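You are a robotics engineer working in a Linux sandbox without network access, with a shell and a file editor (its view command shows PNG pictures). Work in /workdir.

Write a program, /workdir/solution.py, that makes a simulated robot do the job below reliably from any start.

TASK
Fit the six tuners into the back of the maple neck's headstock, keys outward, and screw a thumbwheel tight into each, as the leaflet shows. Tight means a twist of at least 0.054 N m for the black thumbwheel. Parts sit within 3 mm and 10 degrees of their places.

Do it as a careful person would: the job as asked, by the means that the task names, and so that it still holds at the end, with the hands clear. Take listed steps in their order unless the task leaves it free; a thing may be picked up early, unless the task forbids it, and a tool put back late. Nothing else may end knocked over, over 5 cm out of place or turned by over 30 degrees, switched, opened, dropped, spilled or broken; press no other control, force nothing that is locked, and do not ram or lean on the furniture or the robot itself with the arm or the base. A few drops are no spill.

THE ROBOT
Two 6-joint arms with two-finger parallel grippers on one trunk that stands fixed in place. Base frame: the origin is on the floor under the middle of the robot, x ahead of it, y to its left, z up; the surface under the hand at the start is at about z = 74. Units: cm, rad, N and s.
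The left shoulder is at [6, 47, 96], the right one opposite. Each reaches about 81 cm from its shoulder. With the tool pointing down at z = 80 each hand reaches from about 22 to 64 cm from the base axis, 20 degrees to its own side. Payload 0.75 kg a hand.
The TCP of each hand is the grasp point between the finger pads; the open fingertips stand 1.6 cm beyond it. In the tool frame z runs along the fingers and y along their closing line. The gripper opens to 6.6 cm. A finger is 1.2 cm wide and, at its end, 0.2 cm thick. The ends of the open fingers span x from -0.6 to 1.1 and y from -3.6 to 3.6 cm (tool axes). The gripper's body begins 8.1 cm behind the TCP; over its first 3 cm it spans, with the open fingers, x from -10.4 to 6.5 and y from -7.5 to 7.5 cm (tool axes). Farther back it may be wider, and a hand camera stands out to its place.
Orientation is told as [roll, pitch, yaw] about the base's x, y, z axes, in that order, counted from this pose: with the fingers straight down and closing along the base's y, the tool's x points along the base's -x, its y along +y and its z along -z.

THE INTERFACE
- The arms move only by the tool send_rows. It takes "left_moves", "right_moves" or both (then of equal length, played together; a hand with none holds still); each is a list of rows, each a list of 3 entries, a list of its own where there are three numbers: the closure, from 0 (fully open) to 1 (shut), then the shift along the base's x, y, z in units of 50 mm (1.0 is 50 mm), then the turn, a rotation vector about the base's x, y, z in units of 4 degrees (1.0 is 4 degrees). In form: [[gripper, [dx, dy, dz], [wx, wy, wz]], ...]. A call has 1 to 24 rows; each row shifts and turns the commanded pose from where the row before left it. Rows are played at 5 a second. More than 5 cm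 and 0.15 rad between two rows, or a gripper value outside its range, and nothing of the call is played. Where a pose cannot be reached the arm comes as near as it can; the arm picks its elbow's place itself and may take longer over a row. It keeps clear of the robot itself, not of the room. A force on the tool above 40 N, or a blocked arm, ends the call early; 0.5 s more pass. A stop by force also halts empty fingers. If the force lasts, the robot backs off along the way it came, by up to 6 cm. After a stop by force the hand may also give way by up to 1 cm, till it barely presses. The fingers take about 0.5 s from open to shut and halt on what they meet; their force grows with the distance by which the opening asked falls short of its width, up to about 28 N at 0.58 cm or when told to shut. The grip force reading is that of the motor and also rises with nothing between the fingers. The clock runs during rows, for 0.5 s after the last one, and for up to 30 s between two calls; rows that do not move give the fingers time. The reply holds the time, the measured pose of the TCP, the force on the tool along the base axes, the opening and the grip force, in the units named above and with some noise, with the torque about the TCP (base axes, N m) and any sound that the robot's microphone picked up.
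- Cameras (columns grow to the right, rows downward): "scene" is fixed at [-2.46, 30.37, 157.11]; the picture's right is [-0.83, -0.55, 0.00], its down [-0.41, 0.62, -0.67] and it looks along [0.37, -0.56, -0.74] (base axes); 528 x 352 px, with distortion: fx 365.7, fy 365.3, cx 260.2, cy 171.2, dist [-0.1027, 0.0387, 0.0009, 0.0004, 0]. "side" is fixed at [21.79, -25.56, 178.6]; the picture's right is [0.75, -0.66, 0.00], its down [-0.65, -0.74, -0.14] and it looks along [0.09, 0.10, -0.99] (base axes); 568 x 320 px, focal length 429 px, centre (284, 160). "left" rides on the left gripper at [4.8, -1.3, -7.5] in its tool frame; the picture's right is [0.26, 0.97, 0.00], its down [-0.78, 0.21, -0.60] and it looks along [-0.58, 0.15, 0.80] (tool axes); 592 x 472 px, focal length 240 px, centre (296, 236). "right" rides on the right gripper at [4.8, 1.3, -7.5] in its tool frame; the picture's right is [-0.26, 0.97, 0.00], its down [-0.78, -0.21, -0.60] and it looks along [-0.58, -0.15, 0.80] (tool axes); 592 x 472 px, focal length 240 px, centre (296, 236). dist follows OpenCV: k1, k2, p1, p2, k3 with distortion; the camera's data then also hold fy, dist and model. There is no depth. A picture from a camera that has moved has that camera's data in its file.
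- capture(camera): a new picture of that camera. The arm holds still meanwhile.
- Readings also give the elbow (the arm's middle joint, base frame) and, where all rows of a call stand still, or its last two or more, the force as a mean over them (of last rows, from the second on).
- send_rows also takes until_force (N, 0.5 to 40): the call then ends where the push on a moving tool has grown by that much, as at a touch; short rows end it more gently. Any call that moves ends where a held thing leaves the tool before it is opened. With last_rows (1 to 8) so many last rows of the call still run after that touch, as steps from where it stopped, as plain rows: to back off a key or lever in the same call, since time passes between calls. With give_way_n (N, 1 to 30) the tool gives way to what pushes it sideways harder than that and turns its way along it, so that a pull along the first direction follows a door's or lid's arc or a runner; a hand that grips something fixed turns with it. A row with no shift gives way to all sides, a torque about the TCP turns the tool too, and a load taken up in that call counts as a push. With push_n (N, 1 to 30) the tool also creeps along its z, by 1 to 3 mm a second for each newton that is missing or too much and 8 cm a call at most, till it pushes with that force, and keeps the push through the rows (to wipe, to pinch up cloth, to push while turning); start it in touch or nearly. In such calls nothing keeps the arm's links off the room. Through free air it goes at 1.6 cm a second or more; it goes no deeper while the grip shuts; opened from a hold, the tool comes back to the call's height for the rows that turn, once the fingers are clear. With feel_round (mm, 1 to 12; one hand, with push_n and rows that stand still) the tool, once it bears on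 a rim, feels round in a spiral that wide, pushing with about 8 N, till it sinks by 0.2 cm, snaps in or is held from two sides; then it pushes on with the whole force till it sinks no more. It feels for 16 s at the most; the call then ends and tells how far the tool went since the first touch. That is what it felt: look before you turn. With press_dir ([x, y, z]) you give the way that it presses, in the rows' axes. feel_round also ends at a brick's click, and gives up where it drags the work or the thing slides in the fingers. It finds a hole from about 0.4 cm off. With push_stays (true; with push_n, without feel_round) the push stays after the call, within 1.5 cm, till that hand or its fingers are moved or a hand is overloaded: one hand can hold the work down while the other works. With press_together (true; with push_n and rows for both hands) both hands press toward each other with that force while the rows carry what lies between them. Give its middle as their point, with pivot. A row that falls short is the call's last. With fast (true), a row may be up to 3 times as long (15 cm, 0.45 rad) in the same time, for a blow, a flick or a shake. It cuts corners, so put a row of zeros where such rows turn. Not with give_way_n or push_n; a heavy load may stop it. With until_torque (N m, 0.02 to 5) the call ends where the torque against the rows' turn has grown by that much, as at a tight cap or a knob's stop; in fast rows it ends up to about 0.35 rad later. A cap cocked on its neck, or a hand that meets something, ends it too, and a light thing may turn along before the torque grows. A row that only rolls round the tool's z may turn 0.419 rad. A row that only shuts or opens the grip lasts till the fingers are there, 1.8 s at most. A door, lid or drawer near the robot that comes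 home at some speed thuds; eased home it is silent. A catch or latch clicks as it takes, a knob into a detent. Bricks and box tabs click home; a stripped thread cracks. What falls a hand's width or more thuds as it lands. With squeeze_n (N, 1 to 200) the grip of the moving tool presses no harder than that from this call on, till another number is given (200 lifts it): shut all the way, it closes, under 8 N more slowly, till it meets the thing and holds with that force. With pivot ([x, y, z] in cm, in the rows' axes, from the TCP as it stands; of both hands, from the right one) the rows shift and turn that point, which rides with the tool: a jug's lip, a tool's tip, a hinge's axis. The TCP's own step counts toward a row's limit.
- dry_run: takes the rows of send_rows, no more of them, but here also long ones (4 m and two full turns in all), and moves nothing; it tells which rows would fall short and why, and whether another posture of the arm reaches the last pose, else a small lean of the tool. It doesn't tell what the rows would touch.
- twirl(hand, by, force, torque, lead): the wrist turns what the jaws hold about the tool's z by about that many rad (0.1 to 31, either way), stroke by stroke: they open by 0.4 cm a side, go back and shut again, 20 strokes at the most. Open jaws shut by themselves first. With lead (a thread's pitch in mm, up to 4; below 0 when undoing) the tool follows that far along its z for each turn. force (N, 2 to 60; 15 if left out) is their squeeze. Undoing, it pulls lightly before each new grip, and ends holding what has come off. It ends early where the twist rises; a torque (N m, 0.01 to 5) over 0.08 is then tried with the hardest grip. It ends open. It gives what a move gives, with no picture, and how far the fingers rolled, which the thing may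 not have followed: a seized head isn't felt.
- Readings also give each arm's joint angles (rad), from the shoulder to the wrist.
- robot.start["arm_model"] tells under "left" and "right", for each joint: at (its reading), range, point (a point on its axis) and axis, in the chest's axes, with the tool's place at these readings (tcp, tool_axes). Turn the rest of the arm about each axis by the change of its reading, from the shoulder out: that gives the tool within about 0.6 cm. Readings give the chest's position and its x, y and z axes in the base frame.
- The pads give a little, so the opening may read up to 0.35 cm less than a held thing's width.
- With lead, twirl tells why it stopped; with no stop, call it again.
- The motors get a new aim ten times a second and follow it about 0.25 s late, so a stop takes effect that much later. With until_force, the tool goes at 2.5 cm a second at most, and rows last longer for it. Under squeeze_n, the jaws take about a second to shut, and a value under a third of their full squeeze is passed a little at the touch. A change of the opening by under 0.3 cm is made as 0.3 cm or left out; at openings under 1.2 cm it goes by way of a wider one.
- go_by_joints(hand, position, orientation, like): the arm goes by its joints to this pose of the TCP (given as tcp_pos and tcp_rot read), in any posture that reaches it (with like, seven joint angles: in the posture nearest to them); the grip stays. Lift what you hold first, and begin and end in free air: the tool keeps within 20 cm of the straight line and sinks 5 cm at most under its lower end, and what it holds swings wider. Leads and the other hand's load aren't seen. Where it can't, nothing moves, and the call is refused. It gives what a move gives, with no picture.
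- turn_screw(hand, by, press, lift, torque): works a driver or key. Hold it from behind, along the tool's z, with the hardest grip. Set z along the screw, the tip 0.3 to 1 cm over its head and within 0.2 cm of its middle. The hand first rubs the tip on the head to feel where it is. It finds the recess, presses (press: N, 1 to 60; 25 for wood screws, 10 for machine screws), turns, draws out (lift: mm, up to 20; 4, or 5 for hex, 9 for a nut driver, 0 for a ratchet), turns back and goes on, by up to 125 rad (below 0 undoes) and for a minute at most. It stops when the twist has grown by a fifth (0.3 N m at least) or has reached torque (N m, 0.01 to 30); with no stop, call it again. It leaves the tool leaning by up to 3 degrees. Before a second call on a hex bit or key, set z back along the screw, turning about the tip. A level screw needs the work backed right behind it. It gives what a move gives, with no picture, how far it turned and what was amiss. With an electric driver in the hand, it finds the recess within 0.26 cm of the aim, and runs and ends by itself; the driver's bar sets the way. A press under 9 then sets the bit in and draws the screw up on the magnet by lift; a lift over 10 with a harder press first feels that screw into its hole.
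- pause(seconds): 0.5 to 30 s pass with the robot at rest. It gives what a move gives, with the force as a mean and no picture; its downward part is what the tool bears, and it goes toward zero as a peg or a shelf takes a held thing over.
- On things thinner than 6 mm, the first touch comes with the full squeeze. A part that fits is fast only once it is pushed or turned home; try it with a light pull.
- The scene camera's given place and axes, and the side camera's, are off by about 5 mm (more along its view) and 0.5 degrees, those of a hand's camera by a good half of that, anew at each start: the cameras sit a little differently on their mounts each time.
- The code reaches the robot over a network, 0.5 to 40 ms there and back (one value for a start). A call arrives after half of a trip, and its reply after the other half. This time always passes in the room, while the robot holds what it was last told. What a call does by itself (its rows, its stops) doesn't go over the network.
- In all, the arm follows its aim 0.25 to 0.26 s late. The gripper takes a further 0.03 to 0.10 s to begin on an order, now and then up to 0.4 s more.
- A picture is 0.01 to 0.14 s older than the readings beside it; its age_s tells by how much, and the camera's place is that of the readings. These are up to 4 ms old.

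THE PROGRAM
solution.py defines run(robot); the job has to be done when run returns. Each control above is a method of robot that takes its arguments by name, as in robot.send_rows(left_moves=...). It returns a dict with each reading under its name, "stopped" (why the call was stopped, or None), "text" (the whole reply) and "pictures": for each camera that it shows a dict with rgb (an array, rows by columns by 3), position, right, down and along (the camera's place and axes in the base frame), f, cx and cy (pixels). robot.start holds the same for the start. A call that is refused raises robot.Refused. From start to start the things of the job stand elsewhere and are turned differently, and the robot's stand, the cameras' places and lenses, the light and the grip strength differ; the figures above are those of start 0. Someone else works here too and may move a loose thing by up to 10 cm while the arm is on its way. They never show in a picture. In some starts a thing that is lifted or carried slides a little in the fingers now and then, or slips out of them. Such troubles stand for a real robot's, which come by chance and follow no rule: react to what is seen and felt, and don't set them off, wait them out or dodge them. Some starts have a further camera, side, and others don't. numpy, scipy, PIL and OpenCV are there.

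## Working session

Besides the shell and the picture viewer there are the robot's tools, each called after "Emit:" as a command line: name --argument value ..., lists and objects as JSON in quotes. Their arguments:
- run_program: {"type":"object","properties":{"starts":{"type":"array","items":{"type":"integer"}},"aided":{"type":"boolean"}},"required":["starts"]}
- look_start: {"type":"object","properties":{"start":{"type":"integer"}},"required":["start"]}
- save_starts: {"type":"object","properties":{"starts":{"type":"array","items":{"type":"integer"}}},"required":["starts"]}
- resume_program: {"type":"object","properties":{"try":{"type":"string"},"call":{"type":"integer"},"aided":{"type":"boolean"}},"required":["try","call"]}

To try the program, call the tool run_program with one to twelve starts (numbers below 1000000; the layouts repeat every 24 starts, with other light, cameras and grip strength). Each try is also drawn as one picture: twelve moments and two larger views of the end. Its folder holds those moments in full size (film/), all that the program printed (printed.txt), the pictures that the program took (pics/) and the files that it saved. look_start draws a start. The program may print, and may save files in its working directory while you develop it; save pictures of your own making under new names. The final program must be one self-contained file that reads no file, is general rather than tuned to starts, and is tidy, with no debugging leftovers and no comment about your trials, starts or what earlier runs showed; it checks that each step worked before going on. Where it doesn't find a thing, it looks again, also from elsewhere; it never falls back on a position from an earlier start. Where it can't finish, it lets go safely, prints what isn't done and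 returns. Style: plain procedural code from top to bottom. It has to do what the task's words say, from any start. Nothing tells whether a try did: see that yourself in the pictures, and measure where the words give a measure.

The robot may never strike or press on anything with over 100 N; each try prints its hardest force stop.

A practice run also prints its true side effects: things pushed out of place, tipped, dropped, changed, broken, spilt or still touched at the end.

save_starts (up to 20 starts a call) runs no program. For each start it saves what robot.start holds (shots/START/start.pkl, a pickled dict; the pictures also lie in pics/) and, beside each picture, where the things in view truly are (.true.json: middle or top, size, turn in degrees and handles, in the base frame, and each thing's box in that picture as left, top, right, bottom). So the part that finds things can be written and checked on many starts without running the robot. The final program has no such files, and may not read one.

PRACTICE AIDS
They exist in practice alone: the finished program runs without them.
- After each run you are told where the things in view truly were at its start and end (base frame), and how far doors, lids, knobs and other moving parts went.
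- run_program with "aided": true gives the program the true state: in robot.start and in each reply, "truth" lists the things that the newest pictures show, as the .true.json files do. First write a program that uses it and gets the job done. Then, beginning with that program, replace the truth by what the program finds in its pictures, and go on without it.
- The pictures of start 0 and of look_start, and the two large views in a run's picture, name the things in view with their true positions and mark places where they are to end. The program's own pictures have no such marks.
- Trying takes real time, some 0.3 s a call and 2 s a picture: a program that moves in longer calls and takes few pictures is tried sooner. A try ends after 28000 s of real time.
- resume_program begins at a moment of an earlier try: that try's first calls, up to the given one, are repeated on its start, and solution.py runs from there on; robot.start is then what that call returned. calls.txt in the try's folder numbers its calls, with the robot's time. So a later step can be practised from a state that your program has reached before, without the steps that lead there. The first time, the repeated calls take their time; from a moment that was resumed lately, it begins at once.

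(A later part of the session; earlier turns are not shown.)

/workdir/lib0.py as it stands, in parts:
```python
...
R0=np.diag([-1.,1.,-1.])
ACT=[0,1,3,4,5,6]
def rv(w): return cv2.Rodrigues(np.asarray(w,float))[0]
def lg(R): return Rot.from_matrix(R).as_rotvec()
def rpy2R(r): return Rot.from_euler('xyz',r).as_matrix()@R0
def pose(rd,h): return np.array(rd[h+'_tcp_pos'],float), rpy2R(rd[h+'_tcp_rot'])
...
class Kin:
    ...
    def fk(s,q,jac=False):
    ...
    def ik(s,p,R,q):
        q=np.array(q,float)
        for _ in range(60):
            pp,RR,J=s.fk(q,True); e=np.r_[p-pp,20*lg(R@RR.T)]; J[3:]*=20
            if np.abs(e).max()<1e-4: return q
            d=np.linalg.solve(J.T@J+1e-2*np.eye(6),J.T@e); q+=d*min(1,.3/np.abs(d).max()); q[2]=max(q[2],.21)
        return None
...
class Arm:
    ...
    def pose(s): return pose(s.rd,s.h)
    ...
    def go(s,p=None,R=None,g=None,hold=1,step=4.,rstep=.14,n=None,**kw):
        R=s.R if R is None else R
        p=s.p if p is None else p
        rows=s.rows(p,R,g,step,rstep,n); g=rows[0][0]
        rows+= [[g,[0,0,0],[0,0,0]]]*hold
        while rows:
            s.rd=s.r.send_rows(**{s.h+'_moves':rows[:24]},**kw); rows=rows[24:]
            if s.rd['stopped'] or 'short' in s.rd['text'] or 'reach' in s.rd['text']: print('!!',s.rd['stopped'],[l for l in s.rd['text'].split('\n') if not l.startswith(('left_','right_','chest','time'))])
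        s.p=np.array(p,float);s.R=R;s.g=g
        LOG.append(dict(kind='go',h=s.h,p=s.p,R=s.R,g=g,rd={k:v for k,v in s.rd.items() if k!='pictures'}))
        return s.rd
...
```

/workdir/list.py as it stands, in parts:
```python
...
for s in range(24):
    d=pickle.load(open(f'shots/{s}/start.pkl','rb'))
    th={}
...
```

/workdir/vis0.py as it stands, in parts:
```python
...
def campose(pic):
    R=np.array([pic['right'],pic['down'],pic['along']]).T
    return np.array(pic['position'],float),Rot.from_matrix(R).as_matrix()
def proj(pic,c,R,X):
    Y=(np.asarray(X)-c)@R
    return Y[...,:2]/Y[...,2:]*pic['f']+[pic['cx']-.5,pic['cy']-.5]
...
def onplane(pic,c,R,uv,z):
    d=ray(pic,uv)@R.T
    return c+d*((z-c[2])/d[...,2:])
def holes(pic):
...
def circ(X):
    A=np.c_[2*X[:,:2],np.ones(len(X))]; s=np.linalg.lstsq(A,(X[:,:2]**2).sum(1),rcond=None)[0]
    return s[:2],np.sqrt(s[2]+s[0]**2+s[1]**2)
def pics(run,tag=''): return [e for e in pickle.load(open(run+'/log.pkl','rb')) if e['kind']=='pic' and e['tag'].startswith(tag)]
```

View /workdir/v/a.png

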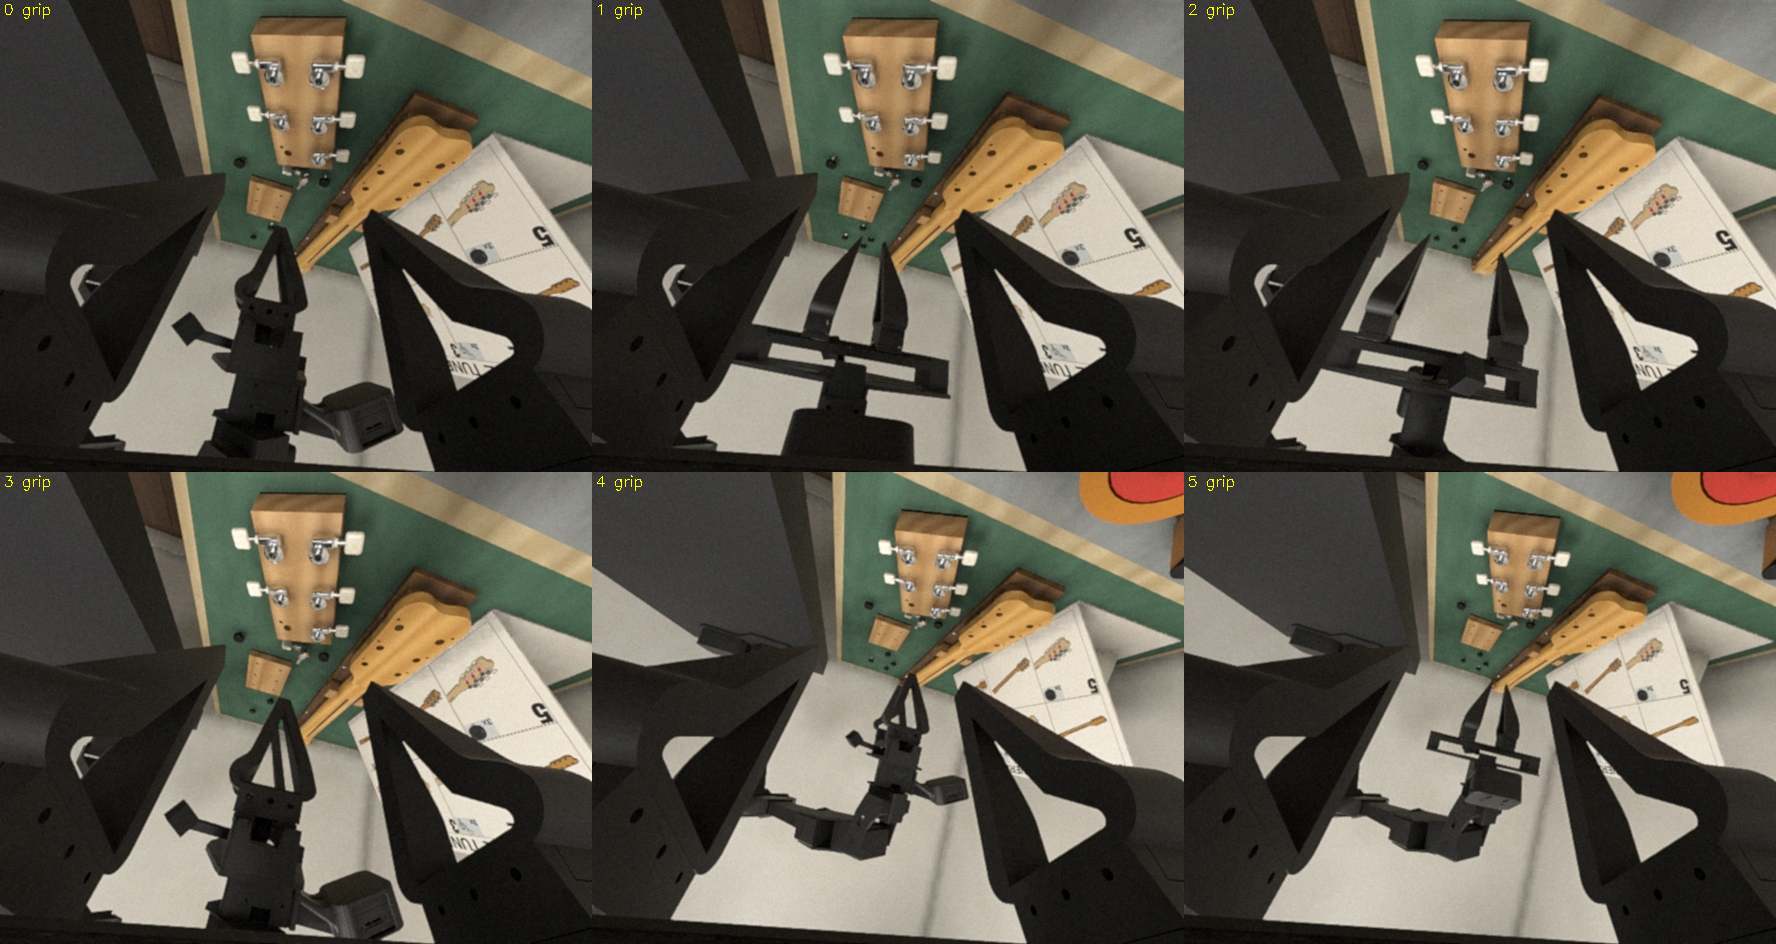

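```bash
cd /workdir; python3 - <<E
import pickle,numpy as np
np.set_printoptions(precision=1,suppress=True,linewidth=200)
o=pickle.load(open('runs/005_start8/out.pkl','rb'))
for x in o:
    if x[0] in(3,5): print(x[0],'%5.0f'%x[1],x[2]*1e3,x[3])
E
grep -c . runs/005_start8/calls.txt; sed -n 20,26p runs/005_start8/calls.txt
```

```text
3     5 [ -3.6  21.8  10.3  18.7  -3.7 -12. ] [-7.2, -6.7, -3.9]
3    10 [ -3.5  21.9   9.1  18.6  -2.5 -11.9] [0.1, -0.4, -2.9]
3    15 [ -3.4  22.1   8.1  24.8  -1.6 -11.8] [6.8, 4.7, -0.4]
3    20 [ -3.5  21.3   9.8  32.6  -6.3 -14.2] [6.6, 5.2, -0.5]
3    25 [ -2.9  21.2   9.7  34.9  -5.2 -10.5] [0.0, -0.1, -2.3]
3    30 [ -3.   21.3   8.6  43.   -3.  -13.8] [-0.4, 0.5, -3.5]
3    35 [ -2.6  21.2   9.   49.1  -3.3 -13.4] [-0.5, 0.6, -3.3]
3    30 [ -2.7  21.2   8.3  49.1  -2.6 -13.5] [0.3, 0.9, -1.9]
3    25 [ -3.4  20.   12.5  38.2  -8.6 -12.9] [10.3, 7.3, 0.0]
3    20 [ -3.2  19.7  13.   38.1  -8.8 -12.7] [9.6, 7.3, -0.2]
3    15 [ -3.4  19.8  12.1  33.7  -5.  -19.1] [-4.3, -3.6, -3.9]
3    10 [ -3.2  19.8  11.4  31.9  -4.3 -19. ] [-3.4, -2.6, -2.9]
3     5 [ -3.2  19.4  13.1  18.1  -7.  -13.7] [11.1, 7.9, 0.3]
3     0 [-2.4 19.4 13.2 13.9 -7.2 -9.7] [2.0, 1.6, -1.5]
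3    -5 [-2.8 18.8 14.2  0.1 -7.1 -4.6] [-7.5, -6.3, -4.1]
3   -10 [-2.6 19.1 12.1 -0.3 -3.3 -4.1] [-4.8, -4.1, -3.3]
3   -15 [ -2.7  19.2  12.1   1.2  -8.4 -13.7] [1.8, 0.1, -2.5]
3   -20 [ -2.7  19.   12.    1.2  -8.2 -13.6] [1.3, 1.0, -1.9]
3   -25 [ -2.4  18.5  11.6 -14.2  -6.8  -5.8] [2.5, 1.2, -1.4]
3   -30 [ -2.3  18.7  10.8 -14.6  -4.2  -5.4] [-6.3, -5.3, -3.1]
3   -35 [ -2.1  18.1  11.  -20.9  -2.2  -8.5] [-5.9, -4.2, -1.7]
3   -30 [ -2.6  18.1  10.2 -18.5  -1.4 -12.6] [-4.7, -4.0, -2.9]
3   -25 [ -3.1  17.6  11.6 -10.   -8.9 -15.6] [8.0, 6.3, -0.7]
3   -20 [ -2.8  18.5  10.3  -4.   -8.1 -15.3] [2.0, 2.4, -1.4]
3   -15 [ -2.8  18.9   8.8  -4.3  -5.  -15.1] [-7.2, -5.3, -3.7]
3   -10 [ -3.2  17.1  11.3   5.4  -6.4 -20.8] [-6.4, -5.1, -2.7]
3    -5 [-2.7 17.7  9.   2.9 -3.8 -9.1] [-6.6, -5.5, -3.7]
3     0 [ -2.5  18.3   8.3  10.   -3.4 -10.6] [1.9, 1.7, -1.5]
3     5 [-2.6 17.6  8.2 15.4 -2.5 -9.2] [1.3, 1.0, -1.4]
3    10 [ -1.9  16.9  10.   22.3  -5.4 -10.2] [2.6, 1.9, -1.5]
3    15 [ -1.9  16.8   9.9  22.3  -5.1 -10.1] [2.1, 2.3, -1.0]
3    20 [ -2.6  17.8   8.8  33.7  -4.8 -15.9] [2.4, 2.0, -1.5]
3    25 [ -3.   16.8   9.4  42.2  -4.1 -19.8] [3.5, 3.2, 0.4]
3    30 [ -3.1  17.2  10.9  41.4  -4.3 -11. ] [11.1, 7.3, 1.6]
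3    35 [-2.1 17.4 11.3 45.9 -5.1 -8. ] [10.5, 7.8, 0.3]
3     0 [ -2.5  16.7  13.1  10.3  -7.6 -10.9] [1.9, -0.9, -1.0]
5     4 [-1.6 16.3  8.1 12.8 -1.2 -7.9] [-4.2, -2.6, -1.7]
5     9 [-1.7 16.4  7.5 12.9 -0.7 -8.1] [4.9, 4.9, 1.3]
5    13 [-2.2 16.4  7.5 15.5 -0.7 -6.4] [-0.6, -0.9, 0.8]
5    17 [-1.7 15.9  9.  13.4 -3.6 -2.7] [-3.5, -1.9, -0.2]
5    21 [-2.  16.   8.4 13.9 -3.3  0.8] [-2.4, -1.6, -0.6]
5    26 [-2.1 15.6  8.8 14.3 -3.4  6.2] [-1.5, -0.8, 2.6]
5    30 [-2.2 15.2 10.2 14.9 -8.4 11.3] [6.8, 5.1, 1.8]
5    26 [-2.4 15.2 10.8 15.1 -9.1 11. ] [5.9, 4.2, 1.4]
5    21 [ -2.1  15.1  13.5  13.5 -12.7  10.8] [9.4, 7.5, 1.5]
5    17 [-1.1 15.  13.7 12.9 -5.7  5.6] [-10.1, -7.2, -3.5]
5    13 [-1.6 15.3 12.4 14.2 -4.6  3.4] [-5.1, -4.0, -1.1]
5     9 [-1.5 15.6 11.3 14.1 -3.7  3.5] [-3.8, -3.9, -1.0]
5     4 [-1.6 16.2  9.4 19.4 -2.2 -9.9] [-2.8, -1.6, -0.4]
5     0 [ -1.7  15.5  11.2  19.8  -5.2 -10.5] [-2.3, -2.4, -0.3]
5    -4 [ -2.   14.7  11.1  15.   -4.4 -15.9] [-4.1, -4.3, -0.9]
5    -9 [ -1.8  14.7  10.5  14.8  -3.7 -15.6] [-4.2, -4.6, -0.6]
5   -13 [ -1.5  14.9   9.4  12.9  -2.9 -15.4] [-5.7, -5.2, -2.2]
5   -17 [ -2.9  14.9  10.8  24.2  -4.8 -35.8] [4.4, 4.2, 1.8]
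5   -21 [ -3.   15.5   9.3  24.2  -3.9 -35.8] [5.2, 6.1, 0.9]
5   -26 [ -2.3  14.1  13.4  16.8 -10.  -39.3] [3.9, 2.3, 1.8]
5   -30 [ -2.5  13.9  13.8  17.  -10.2 -39.5] [3.6, 2.5, 1.1]
5   -26 [ -2.5  14.   13.9  17.  -10.4 -39.6] [3.2, 2.6, 1.1]
5   -21 [ -2.5  14.   13.9  17.  -10.4 -39.6] [2.4, 1.7, 0.3]
5   -17 [ -2.1  14.5  12.7  14.9  -8.8 -31.7] [5.6, 4.7, 1.1]
5   -13 [ -2.1  14.6  12.8  14.9  -9.  -31.7] [5.4, 4.3, 0.9]
5    -9 [ -2.   14.3  13.3  14.8  -9.2 -31.5] [4.5, 3.9, 1.2]
5    -4 [ -2.2  15.4  11.2  16.7  -3.1 -24.9] [-1.9, -0.2, 0.4]
5     0 [ -2.1  15.6  10.1  16.6  -2.2 -24.8] [-1.1, -1.4, 0.4]
5     4 [ -2.3  14.9  11.9  17.3  -5.2 -19.7] [-2.5, -1.6, 0.4]
5     9 [-1.8 15.2 11.  14.9 -4.8 -8.2] [-1.8, -2.6, 0.3]
5    13 [ -2.3  15.3  10.5  17.7  -4.3 -10. ] [-2.1, -2.7, -0.3]
5    17 [-3.  14.6 10.2 19.4 -2.4 -7. ] [6.3, 4.3, 1.2]
5    21 [-2.5 14.1 11.6 17.3 -4.6  4.2] [5.4, 4.0, 1.8]
5    26 [-2.4 14.  12.2 17.2 -5.   4.4] [5.8, 3.0, 1.4]
5    30 [-2.3 14.3 11.4 16.4 -4.6 10.1] [-2.0, -1.3, 0.0]
5     0 [ -2.5  14.   12.1  19.1  -5.6 -12.2] [3.5, 2.8, -0.7]
244
20 21.4 s send_rows
21 22.3 s send_rows
22 23.2 s send_rows
23 24.2 s send_rows
24 25.1 s send_rows
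25 26.0 s send_rows
26 26.9 s send_rows
```

```bash
cd /workdir; cat > t4.py <<'E'
from lib0 import *
st=pickle.load(open('shots/8/start.pkl','rb'));k=Kin(st,'right')
L=[e for e in pickle.load(open('runs/005_start8/log.pkl','rb')) if e['kind']=='go' and e['h']=='right'][1:217]
Q=[];T=[]
for e in L:
    q=k.ik(*pose(e['rd'],'right'),np.array(e['rd']['right_joint angles'])[ACT]);Q.append(q)
    J=k.fk(q,True)[2];T.append(J.T@np.r_[np.array(e['rd']['right_contact_force'])*.01,e['rd']['right_moment']])
Q=np.array(Q);T=np.array(T)
def test(f,name):
    QC=np.array([k.ik(*f(e['p'],e['R']),q) for e,q in zip(L,Q)])
    o=[]
    for j in range(6):
        A=np.c_[QC[:,j]-Q[:,j],np.ones(len(Q))];s=np.linalg.lstsq(A,T[:,j],rcond=None)[0];o.append((s[0],s[1],np.std(A@s-T[:,j])))
    print(name);print(np.array(o).T)
test(lambda p,R:(p,R),'plain')
def qz(a,b): return lambda p,R:(np.round(p/a)*a,rpy2R(np.round(Rot.from_matrix(R@R0.T).as_euler('xyz')/b)*b))
test(qz(.1,.01),'q');test(qz(.001,.01),'q2');test(qz(.1,.0001),'q3')
print(L[100]['rd']['text'])
E
python3 t4.py
```

```text
plain
[[ -60.125  -83.078 -146.169   -6.538  -97.926   -3.739]
 [   0.104   -0.876   -1.546   -0.095    0.694    0.068]
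 [   0.394    1.166    2.196    0.084    1.195    0.059]]
q
[[ -52.352  -80.538 -114.398   -1.983  -21.679   -2.586]
 [   0.076   -0.833   -1.169   -0.023    0.169    0.047]
 [   0.393    1.178    2.191    0.088    1.249    0.058]]
q2
[[ -46.599  -80.8   -120.127   -2.075  -24.911   -2.743]
 [   0.063   -0.846   -1.217   -0.024    0.189    0.049]
 [   0.397    1.174    2.19     0.088    1.248    0.058]]
q3
[[ -69.292  -82.77  -133.263   -6.526  -88.539   -3.484]
 [   0.126   -0.862   -1.414   -0.095    0.633    0.064]
 [   0.39     1.17     2.2      0.084    1.203    0.059]]
time: 99.0
left_tcp_pos: [30.09, 25.27, 100.67]
left_tcp_rot: [-0.009, 0.0, 0.003]
left_contact_force: [0.9, -0.6, -1.1]
left_moment: [0.02, -0.01, 0.0]
left_gripper_width: 6.61
left_grip_force: 0.1
left_joint angles: [0.731, -0.099, 0.0, 1.866, 0.007, 1.372, 0.731]
left_elbow: [8.21, 44.99, 126.39]
right_tcp_pos: [54.77, -8.1, 88.37]
right_tcp_rot: [0.01, -0.586, 0.698]
right_contact_force: [9.8, 8.1, -0.9]
right_moment: [0.07, -0.1, -0.04]
right_gripper_width: 6.61
right_grip_force: 0.0
right_joint angles: [0.663, 0.672, 0.0, 1.265, 0.052, 0.62, -0.072]
right_elbow: [24.41, -32.6, 115.79]
right joints allow a turn about the tool's z of: [3.142, -2.967]
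chest position: [-0.0, 0.0, 96.02]
chest axes: [[1.0, 0.0, 0.0], [0.0, 1.0, 0.0], [0.0, 0.0, 1.0]]
```

```bash
cd /workdir; cat > t4.py <<'E'
from lib0 import *
st=pickle.load(open('shots/8/start.pkl','rb'));k=Kin(st,'right')
L=[e for e in pickle.load(open('runs/005_start8/log.pkl','rb')) if e['kind']=='go' and e['h']=='right'][1:217]
Q=[];T=[];W=[]
for e in L:
    q=k.ik(*pose(e['rd'],'right'),np.array(e['rd']['right_joint angles'])[ACT]);Q.append(q)
    J=k.fk(q,True)[2];W.append(np.r_[e['rd']['right_contact_force'],e['rd']['right_moment']])
Q=np.array(Q);W=np.array(W)
def test(f,name):
    QC=np.array([k.ik(*f(e['p'],e['R']),q) for e,q in zip(L,Q)])
    A=np.c_[QC-Q,np.ones(len(Q))];s=np.linalg.lstsq(A,W,rcond=None)[0]
    print(name,np.std(A@s-W,0),np.std(W,0));print(s.T)
test(lambda p,R:(p,R),'plain')
for i in range(180,216):
    e=L[i];print(e['p'],Rot.from_matrix(e['R']@R0.T).as_euler('xyz'),'|',e['rd']['right_tcp_pos'],e['rd']['right_tcp_rot'],W[i])
E
python3 t4.py
```

```text
plain [4.838 3.846 1.396 0.199 0.246 0.033] [6.559 5.224 2.545 0.21  0.254 0.037]
[[ 210.336 -311.738  513.533  107.78   748.614   49.837   -3.129]
 [   2.02  -241.826  406.416   16.499  578.715   56.415   -3.288]
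 [ -11.494  189.057  133.541   19.113   76.815   44.145    2.938]
 [  -0.911   -0.854    8.231   -7.592   10.238  -14.822    0.112]
 [   2.159    0.03   -15.057    0.238  -11.091    6.341   -0.169]
 [  -1.074    0.396   -0.117    3.604   -1.471    4.629    0.   ]]
[55. -8. 90.] [ 0.003 -0.611  0.693] | [54.73, -8.15, 88.68] [0.01, -0.588, 0.693] [-4.2  -2.6  -1.7  -0.11 -0.02  0.09]
[55. -8. 90.] [ 0.006 -0.611  0.688] | [54.74, -8.15, 88.69] [0.01, -0.588, 0.693] [ 4.9   4.9   1.3  -0.26  0.29  0.05]
[55. -8. 90.] [ 0.009 -0.611  0.682] | [54.74, -8.15, 88.69] [0.014, -0.588, 0.688] [-0.6  -0.9   0.8  -0.32  0.25  0.08]
[55. -8. 90.] [ 0.012 -0.611  0.677] | [54.75, -8.14, 88.7] [0.014, -0.59, 0.686] [-3.5  -1.9  -0.2  -0.17  0.05  0.06]
[55. -8. 90.] [ 0.015 -0.611  0.672] | [54.76, -8.14, 88.71] [0.017, -0.59, 0.681] [-2.4  -1.6  -0.6  -0.22  0.1   0.07]
[55. -8. 90.] [ 0.018 -0.611  0.667] | [54.76, -8.15, 88.72] [0.021, -0.59, 0.674] [-1.5  -0.8   2.6  -0.33  0.3   0.03]
[55. -8. 90.] [ 0.021 -0.611  0.662] | [54.8, -8.12, 88.75] [0.025, -0.594, 0.667] [ 6.8   5.1   1.8  -0.35  0.28  0.03]
[55. -8. 90.] [ 0.018 -0.611  0.667] | [54.8, -8.13, 88.73] [0.025, -0.594, 0.667] [ 5.9   4.2   1.4  -0.34  0.24  0.07]
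[55. -8. 90.] [ 0.015 -0.611  0.672] | [54.79, -8.14, 88.67] [0.023, -0.595, 0.669] [ 9.4   7.5   1.5  -0.22  0.38  0.02]
[55. -8. 90.] [ 0.012 -0.611  0.677] | [54.66, -8.17, 88.59] [0.019, -0.588, 0.677] [-10.1   -7.2   -3.5    0.15  -0.37   0.02]
[55. -8. 90.] [ 0.009 -0.611  0.682] | [54.68, -8.17, 88.61] [0.019, -0.588, 0.678] [-5.1  -4.   -1.1   0.16 -0.02 -0.04]
[55. -8. 90.] [ 0.006 -0.611  0.688] | [54.69, -8.16, 88.63] [0.019, -0.588, 0.678] [-3.8  -3.9  -1.    0.13  0.   -0.03]
[55. -8. 90.] [ 0.003 -0.611  0.693] | [54.67, -8.1, 88.65] [0.016, -0.588, 0.689] [-2.8  -1.6  -0.4  -0.05  0.13 -0.01]
[55. -8. 90.] [ 0.    -0.611  0.698] | [54.68, -8.1, 88.66] [0.016, -0.59, 0.689] [-2.3  -2.4  -0.3  -0.05  0.11  0.  ]
[55. -8. 90.] [-0.003 -0.611  0.703] | [54.72, -8.16, 88.7] [0.007, -0.59, 0.7] [-4.1  -4.3  -0.9   0.1   0.06 -0.03]
[55. -8. 90.] [-0.006 -0.611  0.709] | [54.72, -8.15, 88.72] [0.007, -0.59, 0.7] [-4.2  -4.6  -0.6   0.08  0.12 -0.05]
[55. -8. 90.] [-0.009 -0.611  0.714] | [54.73, -8.14, 88.74] [0.005, -0.59, 0.702] [-5.7  -5.2  -2.2   0.1  -0.06 -0.03]
[55. -8. 90.] [-0.012 -0.611  0.719] | [54.7, -8.11, 88.71] [0.004, -0.591, 0.714] [ 4.4   4.2   1.8  -0.18  0.3   0.  ]
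[55. -8. 90.] [-0.015 -0.611  0.724] | [54.72, -8.1, 88.72] [0.004, -0.591, 0.714] [ 5.2   6.1   0.9  -0.22  0.41 -0.01]
[55. -8. 90.] [-0.018 -0.611  0.73 ] | [54.75, -8.14, 88.71] [-0.007, -0.594, 0.726] [ 3.9   2.3   1.8  -0.17  0.39 -0.06]
[55. -8. 90.] [-0.021 -0.611  0.735] | [54.75, -8.15, 88.71] [-0.007, -0.594, 0.726] [ 3.6   2.5   1.1  -0.12  0.35 -0.02]
[55. -8. 90.] [-0.018 -0.611  0.73 ] | [54.75, -8.15, 88.7] [-0.007, -0.594, 0.726] [ 3.2   2.6   1.1  -0.17  0.38 -0.04]
[55. -8. 90.] [-0.015 -0.611  0.724] | [54.75, -8.15, 88.7] [-0.007, -0.594, 0.726] [ 2.4   1.7   0.3  -0.07  0.18 -0.03]
[55. -8. 90.] [-0.012 -0.611  0.719] | [54.75, -8.15, 88.7] [-0.004, -0.593, 0.719] [ 5.6   4.7   1.1  -0.35  0.33  0.08]
[55. -8. 90.] [-0.009 -0.611  0.714] | [54.75, -8.15, 88.69] [-0.004, -0.593, 0.719] [ 5.4   4.3   0.9  -0.32  0.26  0.08]
[55. -8. 90.] [-0.006 -0.611  0.709] | [54.74, -8.15, 88.69] [-0.004, -0.593, 0.719] [ 4.5   3.9   1.2  -0.29  0.25  0.07]
[55. -8. 90.] [-0.003 -0.611  0.703] | [54.69, -8.17, 88.64] [0.003, -0.588, 0.709] [-1.9  -0.2   0.4  -0.33  0.31  0.12]
[55. -8. 90.] [ 0.    -0.611  0.698] | [54.7, -8.16, 88.66] [0.003, -0.588, 0.709] [-1.1  -1.4   0.4  -0.35  0.28  0.06]
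[55. -8. 90.] [ 0.003 -0.611  0.693] | [54.71, -8.16, 88.67] [0.007, -0.59, 0.702] [-2.5  -1.6   0.4  -0.23  0.1   0.08]
[55. -8. 90.] [ 0.006 -0.611  0.688] | [54.72, -8.15, 88.68] [0.012, -0.59, 0.691] [-1.8  -2.6   0.3  -0.21  0.11  0.04]
[55. -8. 90.] [ 0.009 -0.611  0.682] | [54.72, -8.14, 88.69] [0.014, -0.59, 0.69] [-2.1  -2.7  -0.3  -0.12  0.13  0.04]
[55. -8. 90.] [ 0.012 -0.611  0.677] | [54.72, -8.17, 88.72] [0.018, -0.589, 0.684] [ 6.3   4.3   1.2  -0.34  0.29  0.1 ]
[55. -8. 90.] [ 0.015 -0.611  0.672] | [54.72, -8.17, 88.72] [0.023, -0.59, 0.673] [ 5.4   4.    1.8  -0.29  0.34  0.06]
[55. -8. 90.] [ 0.018 -0.611  0.667] | [54.71, -8.17, 88.71] [0.023, -0.59, 0.673] [ 5.8   3.    1.4  -0.29  0.29  0.06]
[55. -8. 90.] [ 0.021 -0.611  0.662] | [54.72, -8.16, 88.72] [0.026, -0.59, 0.667] [-2.   -1.3   0.   -0.17  0.11  0.11]
[55. -8. 90.] [ 0.    -0.611  0.698] | [54.71, -8.15, 88.72] [0.014, -0.591, 0.691] [ 3.5   2.8  -0.7  -0.2   0.13  0.03]
```

```bash
cd /workdir; python3 - <<'E'
from vis0 import *
E=pics('runs/004_start8','fing')
ims=[]
for i in(0,3,5):
    im=E[i]['pic']['rgb'][150:300,190:440,::-1].astype(float)
    im=(255*np.clip(im/130,0,1)**.6).astype(np.uint8)
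    ims.append(cv2.resize(im,None,fx=4,fy=4,interpolation=cv2.INTER_CUBIC))
E=pics('runs/005_start8','grip')
o=[]
for i in(0,1,2):
    im=E[i]['pic']['rgb'][215:365,170:370,::-1].astype(float)
    im=(255*np.clip(im/200,0,1)**.6).astype(np.uint8)
    o.append(cv2.resize(im,None,fx=4,fy=4,interpolation=cv2.INTER_CUBIC))
cv2.imwrite('v/a.png',np.hstack([np.vstack(ims),np.vstack(o)]))
E
```

```text
(no output)
```

View /workdir/v/a.png

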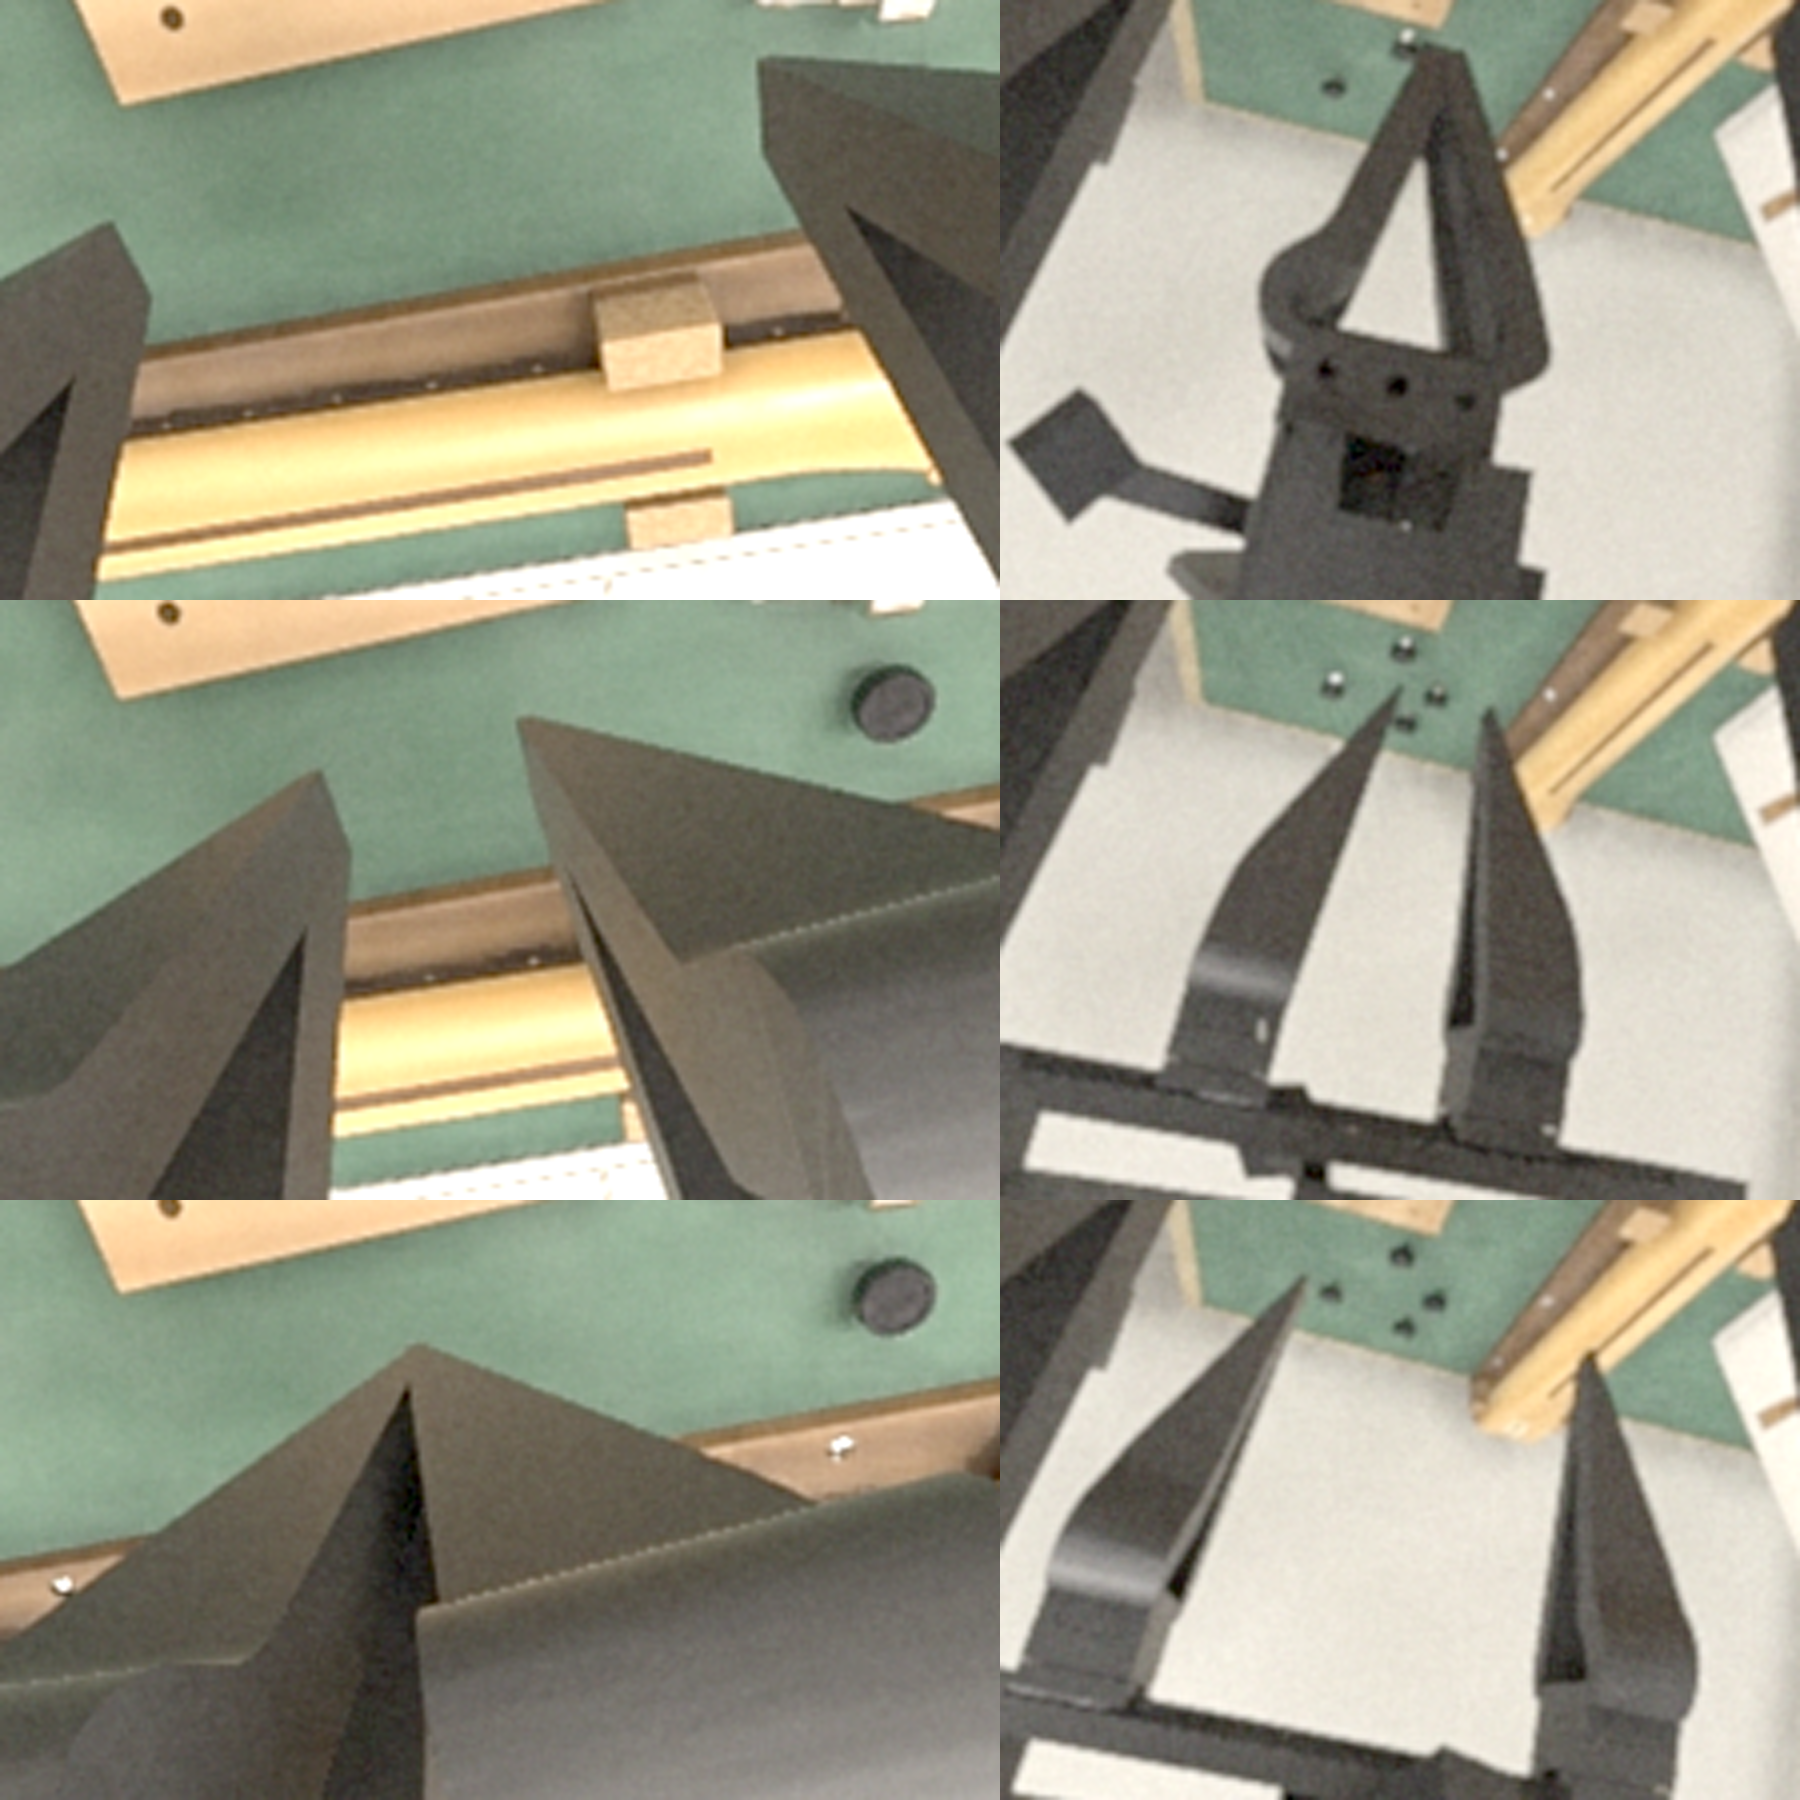

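```bash
cd /workdir; cat > t5.py <<'E'
from vis0 import *
def edges_fit(im,P,N,reach):
    "step from dark (inside) to other (outside) along N"
    s=np.arange(-reach-1.5,reach+1.51,.25); Q=P[:,None]+s[None,:,None]*N[:,None]
    v=ndi.map_coordinates(im,[Q[...,1],Q[...,0]],order=1,mode='nearest')
    g=ndi.gaussian_filter1d(v,2,axis=1,order=1); gl=g/(ndi.gaussian_filter1d(v,6,axis=1)+10)
    j=gl[:,6:-6].argmax(1)+6; i=np.arange(len(P))
    for _ in range(3): j=np.clip(j+np.sign(g[i,j+1]-g[i,j-1]).astype(int)*(np.maximum(g[i,j+1],g[i,j-1])>g[i,j]),1,len(s)-2)
    a,b,c=g[i,j-1],g[i,j],g[i,j+1]
    return s[j]+.25*np.clip(.5*(a-c)/np.minimum(a-2*b+c,-1e-6),-1,1),gl[i,j]
def fedges(m,w):
    xa,za,xb,zb,t,bx,by,ox,oy,w0=m; P=[];D=[]
    for sg in(-1,1):
        A=np.array([xa,(w+w0)/2,za]);B=np.array([xb,(w+w0)/2,zb]);Ao=A+[0,t,0]
        for a,b,n in((B,A,8),(B+np.array([bx,by,-1])*3.5,B,16),(Ao,Ao+np.array([ox,oy,-1])*2.5,16)):
            u=np.linspace(.12,.88,n)[:,None]; P.append((a+(b-a)*u)*[1,sg,1]); D.append(np.tile((b-a)*[1,sg,1]*sg,(n,1)))
    return np.vstack(P),np.vstack(D)
def toolcam(pic,rd,h):
    c,R=campose(pic);p,T=pose(rd,h);return (c-p)@T,T.T@R
if __name__=='__main__':
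    data=[]
    for e in pics('runs/004_start8','fing')[:3]: data.append((0,e['pic'],e['rd']['right_gripper_width'],toolcam(e['pic'],e['rd'],'right')))
    for s in range(24):
        st=pickle.load(open(f'shots/{s}/start.pkl','rb'))
        for h in('right','left'):
            data.append((0 if (s,h)==(8,'right') else len(data),st['pictures'][h],st[h+'_gripper_width'],toolcam(st['pictures'][h],st,h)))
    print(np.mean([d[3][0] for d in data[3::2]],0),np.mean([d[3][1] for d in data[3::2]],0),np.std([d[3][0] for d in data[3::2]],0))
    print(np.mean([d[3][0] for d in data[4::2]],0),np.mean([d[3][1] for d in data[4::2]],0))
    m=np.array([.6,1.6,-.6,1.6,.12,-.25,.08,.4,.4,0]);off=np.zeros((len(data),3))
    gray=[cv2.GaussianBlur(d[1]['rgb'].astype(np.float32).mean(2),(0,0),.5) for d in data]
    for reach in(14,8,4,2,2):
        obs=[]
        for (i,pic,w,(c,R)),im in zip(data,gray):
            X,D=fedges(m,w);P=proj(pic,c+off[i],R,X);T=proj(pic,c+off[i],R,X+.01*D)-P;T/=np.linalg.norm(T,axis=1)[:,None]
            N=np.c_[T[:,1],-T[:,0]];s,g=edges_fit(im,P,N,reach);obs.append((P+s[:,None]*N,N,g>.012))
        def res(x):
            o=x[10:].reshape(-1,3);out=[]
            for (i,pic,w,(c,R)),(Q,N,ok) in zip(data,obs):
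                out.append((((proj(pic,c+o[i],R,fedges(x[:10],w)[0])-Q)*N).sum(1))[ok])
            return np.concatenate(out+[x[10:]*1.0])
        s=least_squares(res,np.r_[m,off.ravel()],loss='soft_l1',f_scale=.4,max_nfev=12);m=s.x[:10];off=s.x[10:].reshape(-1,3)
        print(m,np.median(abs(s.fun)),off[0],off[3:].std(0),off[3::2].mean(0),off[4::2].mean(0))
    ims=[]
    for k in(0,2,3,4,7,10):
        i,pic,w,(c,R)=data[k];im=cv2.resize(pic['rgb'][130:300,150:450,::-1],None,fx=2,fy=2)
        for p in proj(pic,c+off[i],R,fedges(m,w)[0]): cv2.circle(im,tuple(np.int32((p-[150,130]+.5)*2)),1,(0,0,255),-1)
        ims.append(im)
    cv2.imwrite('v/a.png',np.vstack([np.hstack(ims[:3]),np.hstack(ims[3:])]))
E
time python3 t5.py
```

```text
[ 4.821  1.274 -7.498] [[-0.256 -0.776 -0.577]
 [ 0.967 -0.205 -0.153]
 [ 0.001 -0.597  0.803]] [0.045 0.036 0.011]
[ 4.821 -1.283 -7.459] [[ 0.256 -0.776 -0.577]
 [ 0.967  0.205  0.153]
 [ 0.    -0.597  0.803]]
[ 0.703  1.894 -0.318  1.549  0.401 -0.352  0.098  0.177  0.729  0.126] 0.49975502391061205 [ 0.006 -0.178  0.221] [0.231 0.157 0.165] [-0.035 -0.035  0.012] [ 0.019  0.04  -0.031]
[ 0.753  1.695 -0.232  1.73   0.244 -0.365  0.104  0.187  0.423  0.078] 0.2122703346676691 [ 0.027 -0.182  0.274] [0.247 0.171 0.247] [-0.045 -0.025  0.033] [ 0.022  0.04  -0.053]
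[ 0.734  1.681 -0.224  1.697  0.339 -0.363  0.103  0.197  0.448  0.069] 0.17641170706405337 [ 0.03  -0.184  0.268] [0.256 0.169 0.283] [-0.049 -0.035  0.052] [ 0.027  0.043 -0.07 ]
[ 0.767  1.61  -0.173  1.621  0.386 -0.364  0.103  0.206  0.421  0.015] 0.1730715924980854 [ 0.04  -0.191  0.275] [0.256 0.17  0.289] [-0.038 -0.045  0.06 ] [ 0.039  0.054 -0.068]
[ 0.768  1.612 -0.173  1.623  0.38  -0.364  0.103  0.204  0.425  0.017] 0.17609344823285206 [ 0.04  -0.191  0.275] [0.256 0.17  0.289] [-0.038 -0.045  0.061] [ 0.039  0.054 -0.068]
real	0m36.809s
user	0m43.850s
sys	0m0.320s
```

View /workdir/v/a.png

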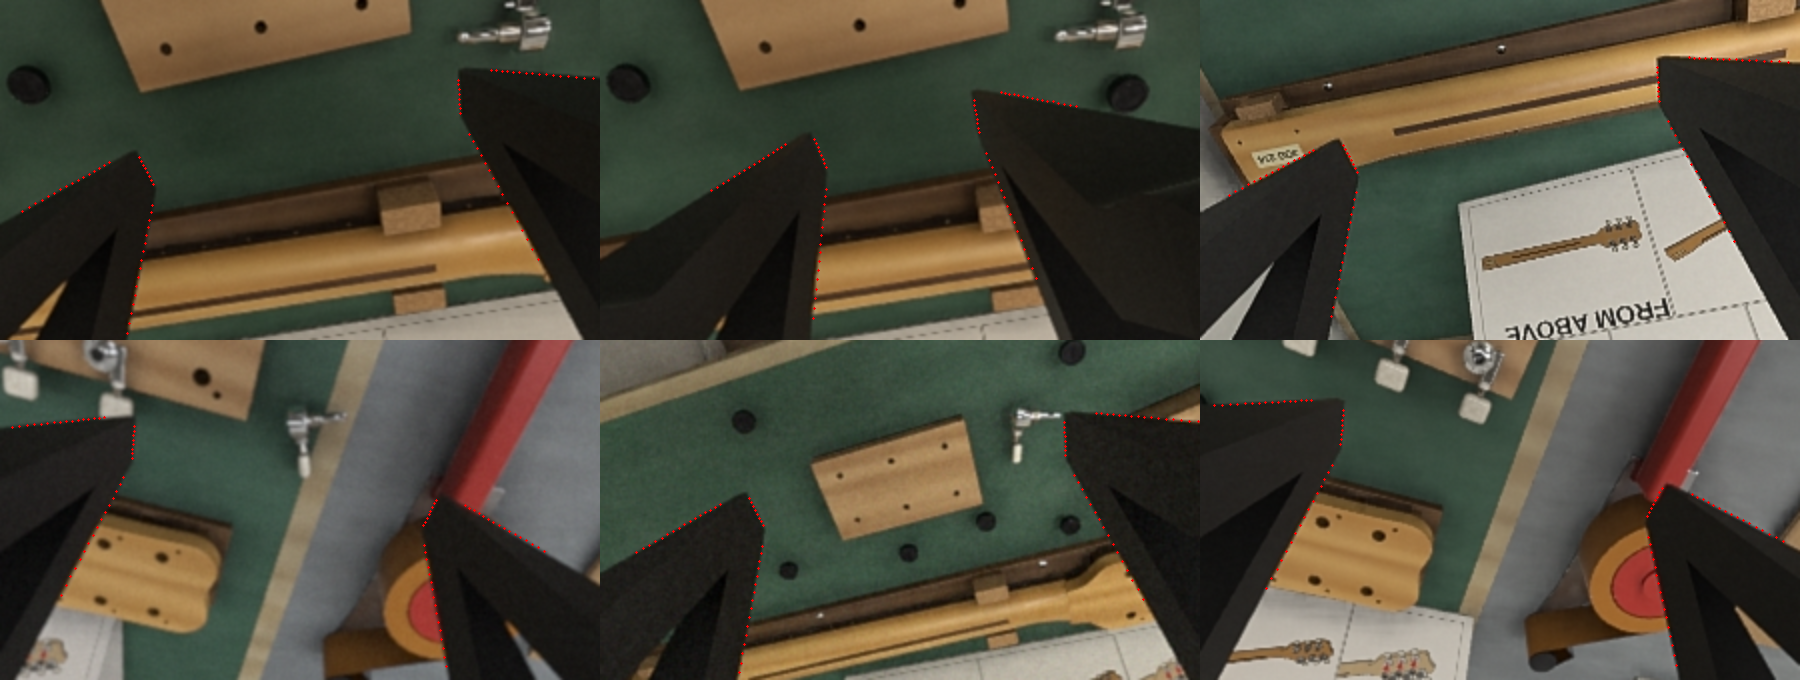

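```bash
cd /workdir; cat >> vis0.py <<'E'
HEAD=np.array([[s*(2.7+.8*j),k*4.+1.05*j,(.493,.17)[j]] for s in(-1,1) for k in(-1,0,1) for j in(0,1)])
def head_pose(pic,O,c=None,R=None,tol=.7):
    "camera pose from the headstock holes; O = (x,y,z,yaw) of the pattern"
    if c is None: c,R=campose(pic)
    Z=rv([0,0,O[3]]);c=(c-O[:3])@Z;R=Z.T@R
    H=holes(pic);C=[circ(onplane(pic,c,R,h['pts'],0.)) for h in H]
    best=[]
    for (c0,r0) in C:
        if not .35<r0<.65: continue
        for M in HEAD[::2]:
            sh=M[:2]-c0
            if np.linalg.norm(sh)>2: continue
            o=[]
            for h,(cc,r) in zip(H,C):
                d=np.linalg.norm(HEAD[:,:2]-cc-sh,axis=1);j=d.argmin()
                if d[j]<tol and abs(r/HEAD[j,2]-1)<.35:o.append((j,h['pts']))
            if len(o)>len(best): best=o
    if len(best)<4: return None
    def res(d):
        out=[]
        for j,pts in best:
            X=onplane(pic,c+d[:3],rv(d[3:])@R,pts,0.);cc,r=circ(X)
            out+=list(np.r_[cc-HEAD[j,:2],.3*(r-HEAD[j,2])]*240/np.linalg.norm(X.mean(0)-c))
        return np.array(out)
    s=least_squares(res,np.zeros(6),loss='soft_l1',f_scale=.2)
    return O[:3]+Z@(c+s.x[:3]),Z@rv(s.x[3:])@R,len(best),np.std(s.fun)
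E
cat > t6.py <<'E'
from vis0 import *
st=pickle.load(open('shots/8/start.pkl','rb'));k=Kin(st,'right')
O=np.array([49.3,-10.1,78.9,0])
cm=np.array([4.82,1.28,-7.48]);Rm=Rot.from_matrix([[-0.256,-0.776,-0.577],[0.967,-0.205,-0.153],[0.001,-0.597,0.803]]).as_matrix()
D=[]
for e in pics('runs/004_start8','head'):
    c,R=campose(e['pic']);T=R@Rm.T;q=k.ik(c-T@cm,T,np.array(e['rd']['right_joint angles'])[ACT])
    r=head_pose(e['pic'],O);print(r[2:]);D.append((q,r[0],r[1]))
off=np.array([.04,-.191,.275])
def res(x):
    o=[]
    for q,c,R in D:
        p,T=k.fk(q+x[:6]);Z=rv([0,0,x[12]])
        o.append(np.r_[(p+T@(cm+off+x[13:16])-(O[:3]+x[9:12]+Z@(c-O[:3])))/.05,lg(T@rv(x[6:9])@Rm@(Z@R).T)/.003])
    return np.r_[np.ravel(o),x[:6]/.05,x[6:9]/.005,x[9:12]/[.05,1,.05],x[12]/.003,x[13:16]/.03]
s=least_squares(res,np.zeros(16));print(s.x);print(s.fun[:66].reshape(-1,6)*[.5,.5,.5,.17,.17,.17])
E
python3 t6.py
```

```text
(11, np.float64(0.02907893858045862))
(10, np.float64(0.03804534213222783))
(10, np.float64(0.03229412252813334))
(9, np.float64(0.03837446189937174))
(11, np.float64(0.04799590530444642))
(9, np.float64(0.0431536965344719))
(12, np.float64(0.04054300193040495))
(11, np.float64(0.04206583663431984))
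(10, np.float64(0.04150465445222392))
(12, np.float64(0.03539062690691979))
(10, np.float64(0.03771539305142277))
[ 0.008 -0.003 -0.004 -0.005 -0.002 -0.014  0.002  0.002 -0.005  0.023  0.26  -0.013  0.003 -0.048  0.023  0.006]
[[-0.3    0.406  0.078 -0.066 -0.043 -0.007]
 [ 0.039  0.256  0.344 -0.056  0.041  0.022]
 [-0.106  0.216  0.343 -0.022  0.002  0.017]
 [-0.288 -0.169 -0.065  0.019 -0.023 -0.006]
 [ 0.11  -0.256 -0.44   0.041 -0.005  0.003]
 [ 0.301 -0.466 -0.284  0.072  0.035  0.007]
 [ 0.173 -0.126 -0.144 -0.03   0.009  0.046]
 [-0.004 -0.443 -0.236  0.095 -0.1   -0.021]
 [-0.167  0.285  0.082  0.025 -0.018 -0.048]
 [ 0.333  0.147 -0.048 -0.077 -0.044  0.006]
 [ 0.136  0.156  0.239 -0.01   0.045 -0.006]]
```

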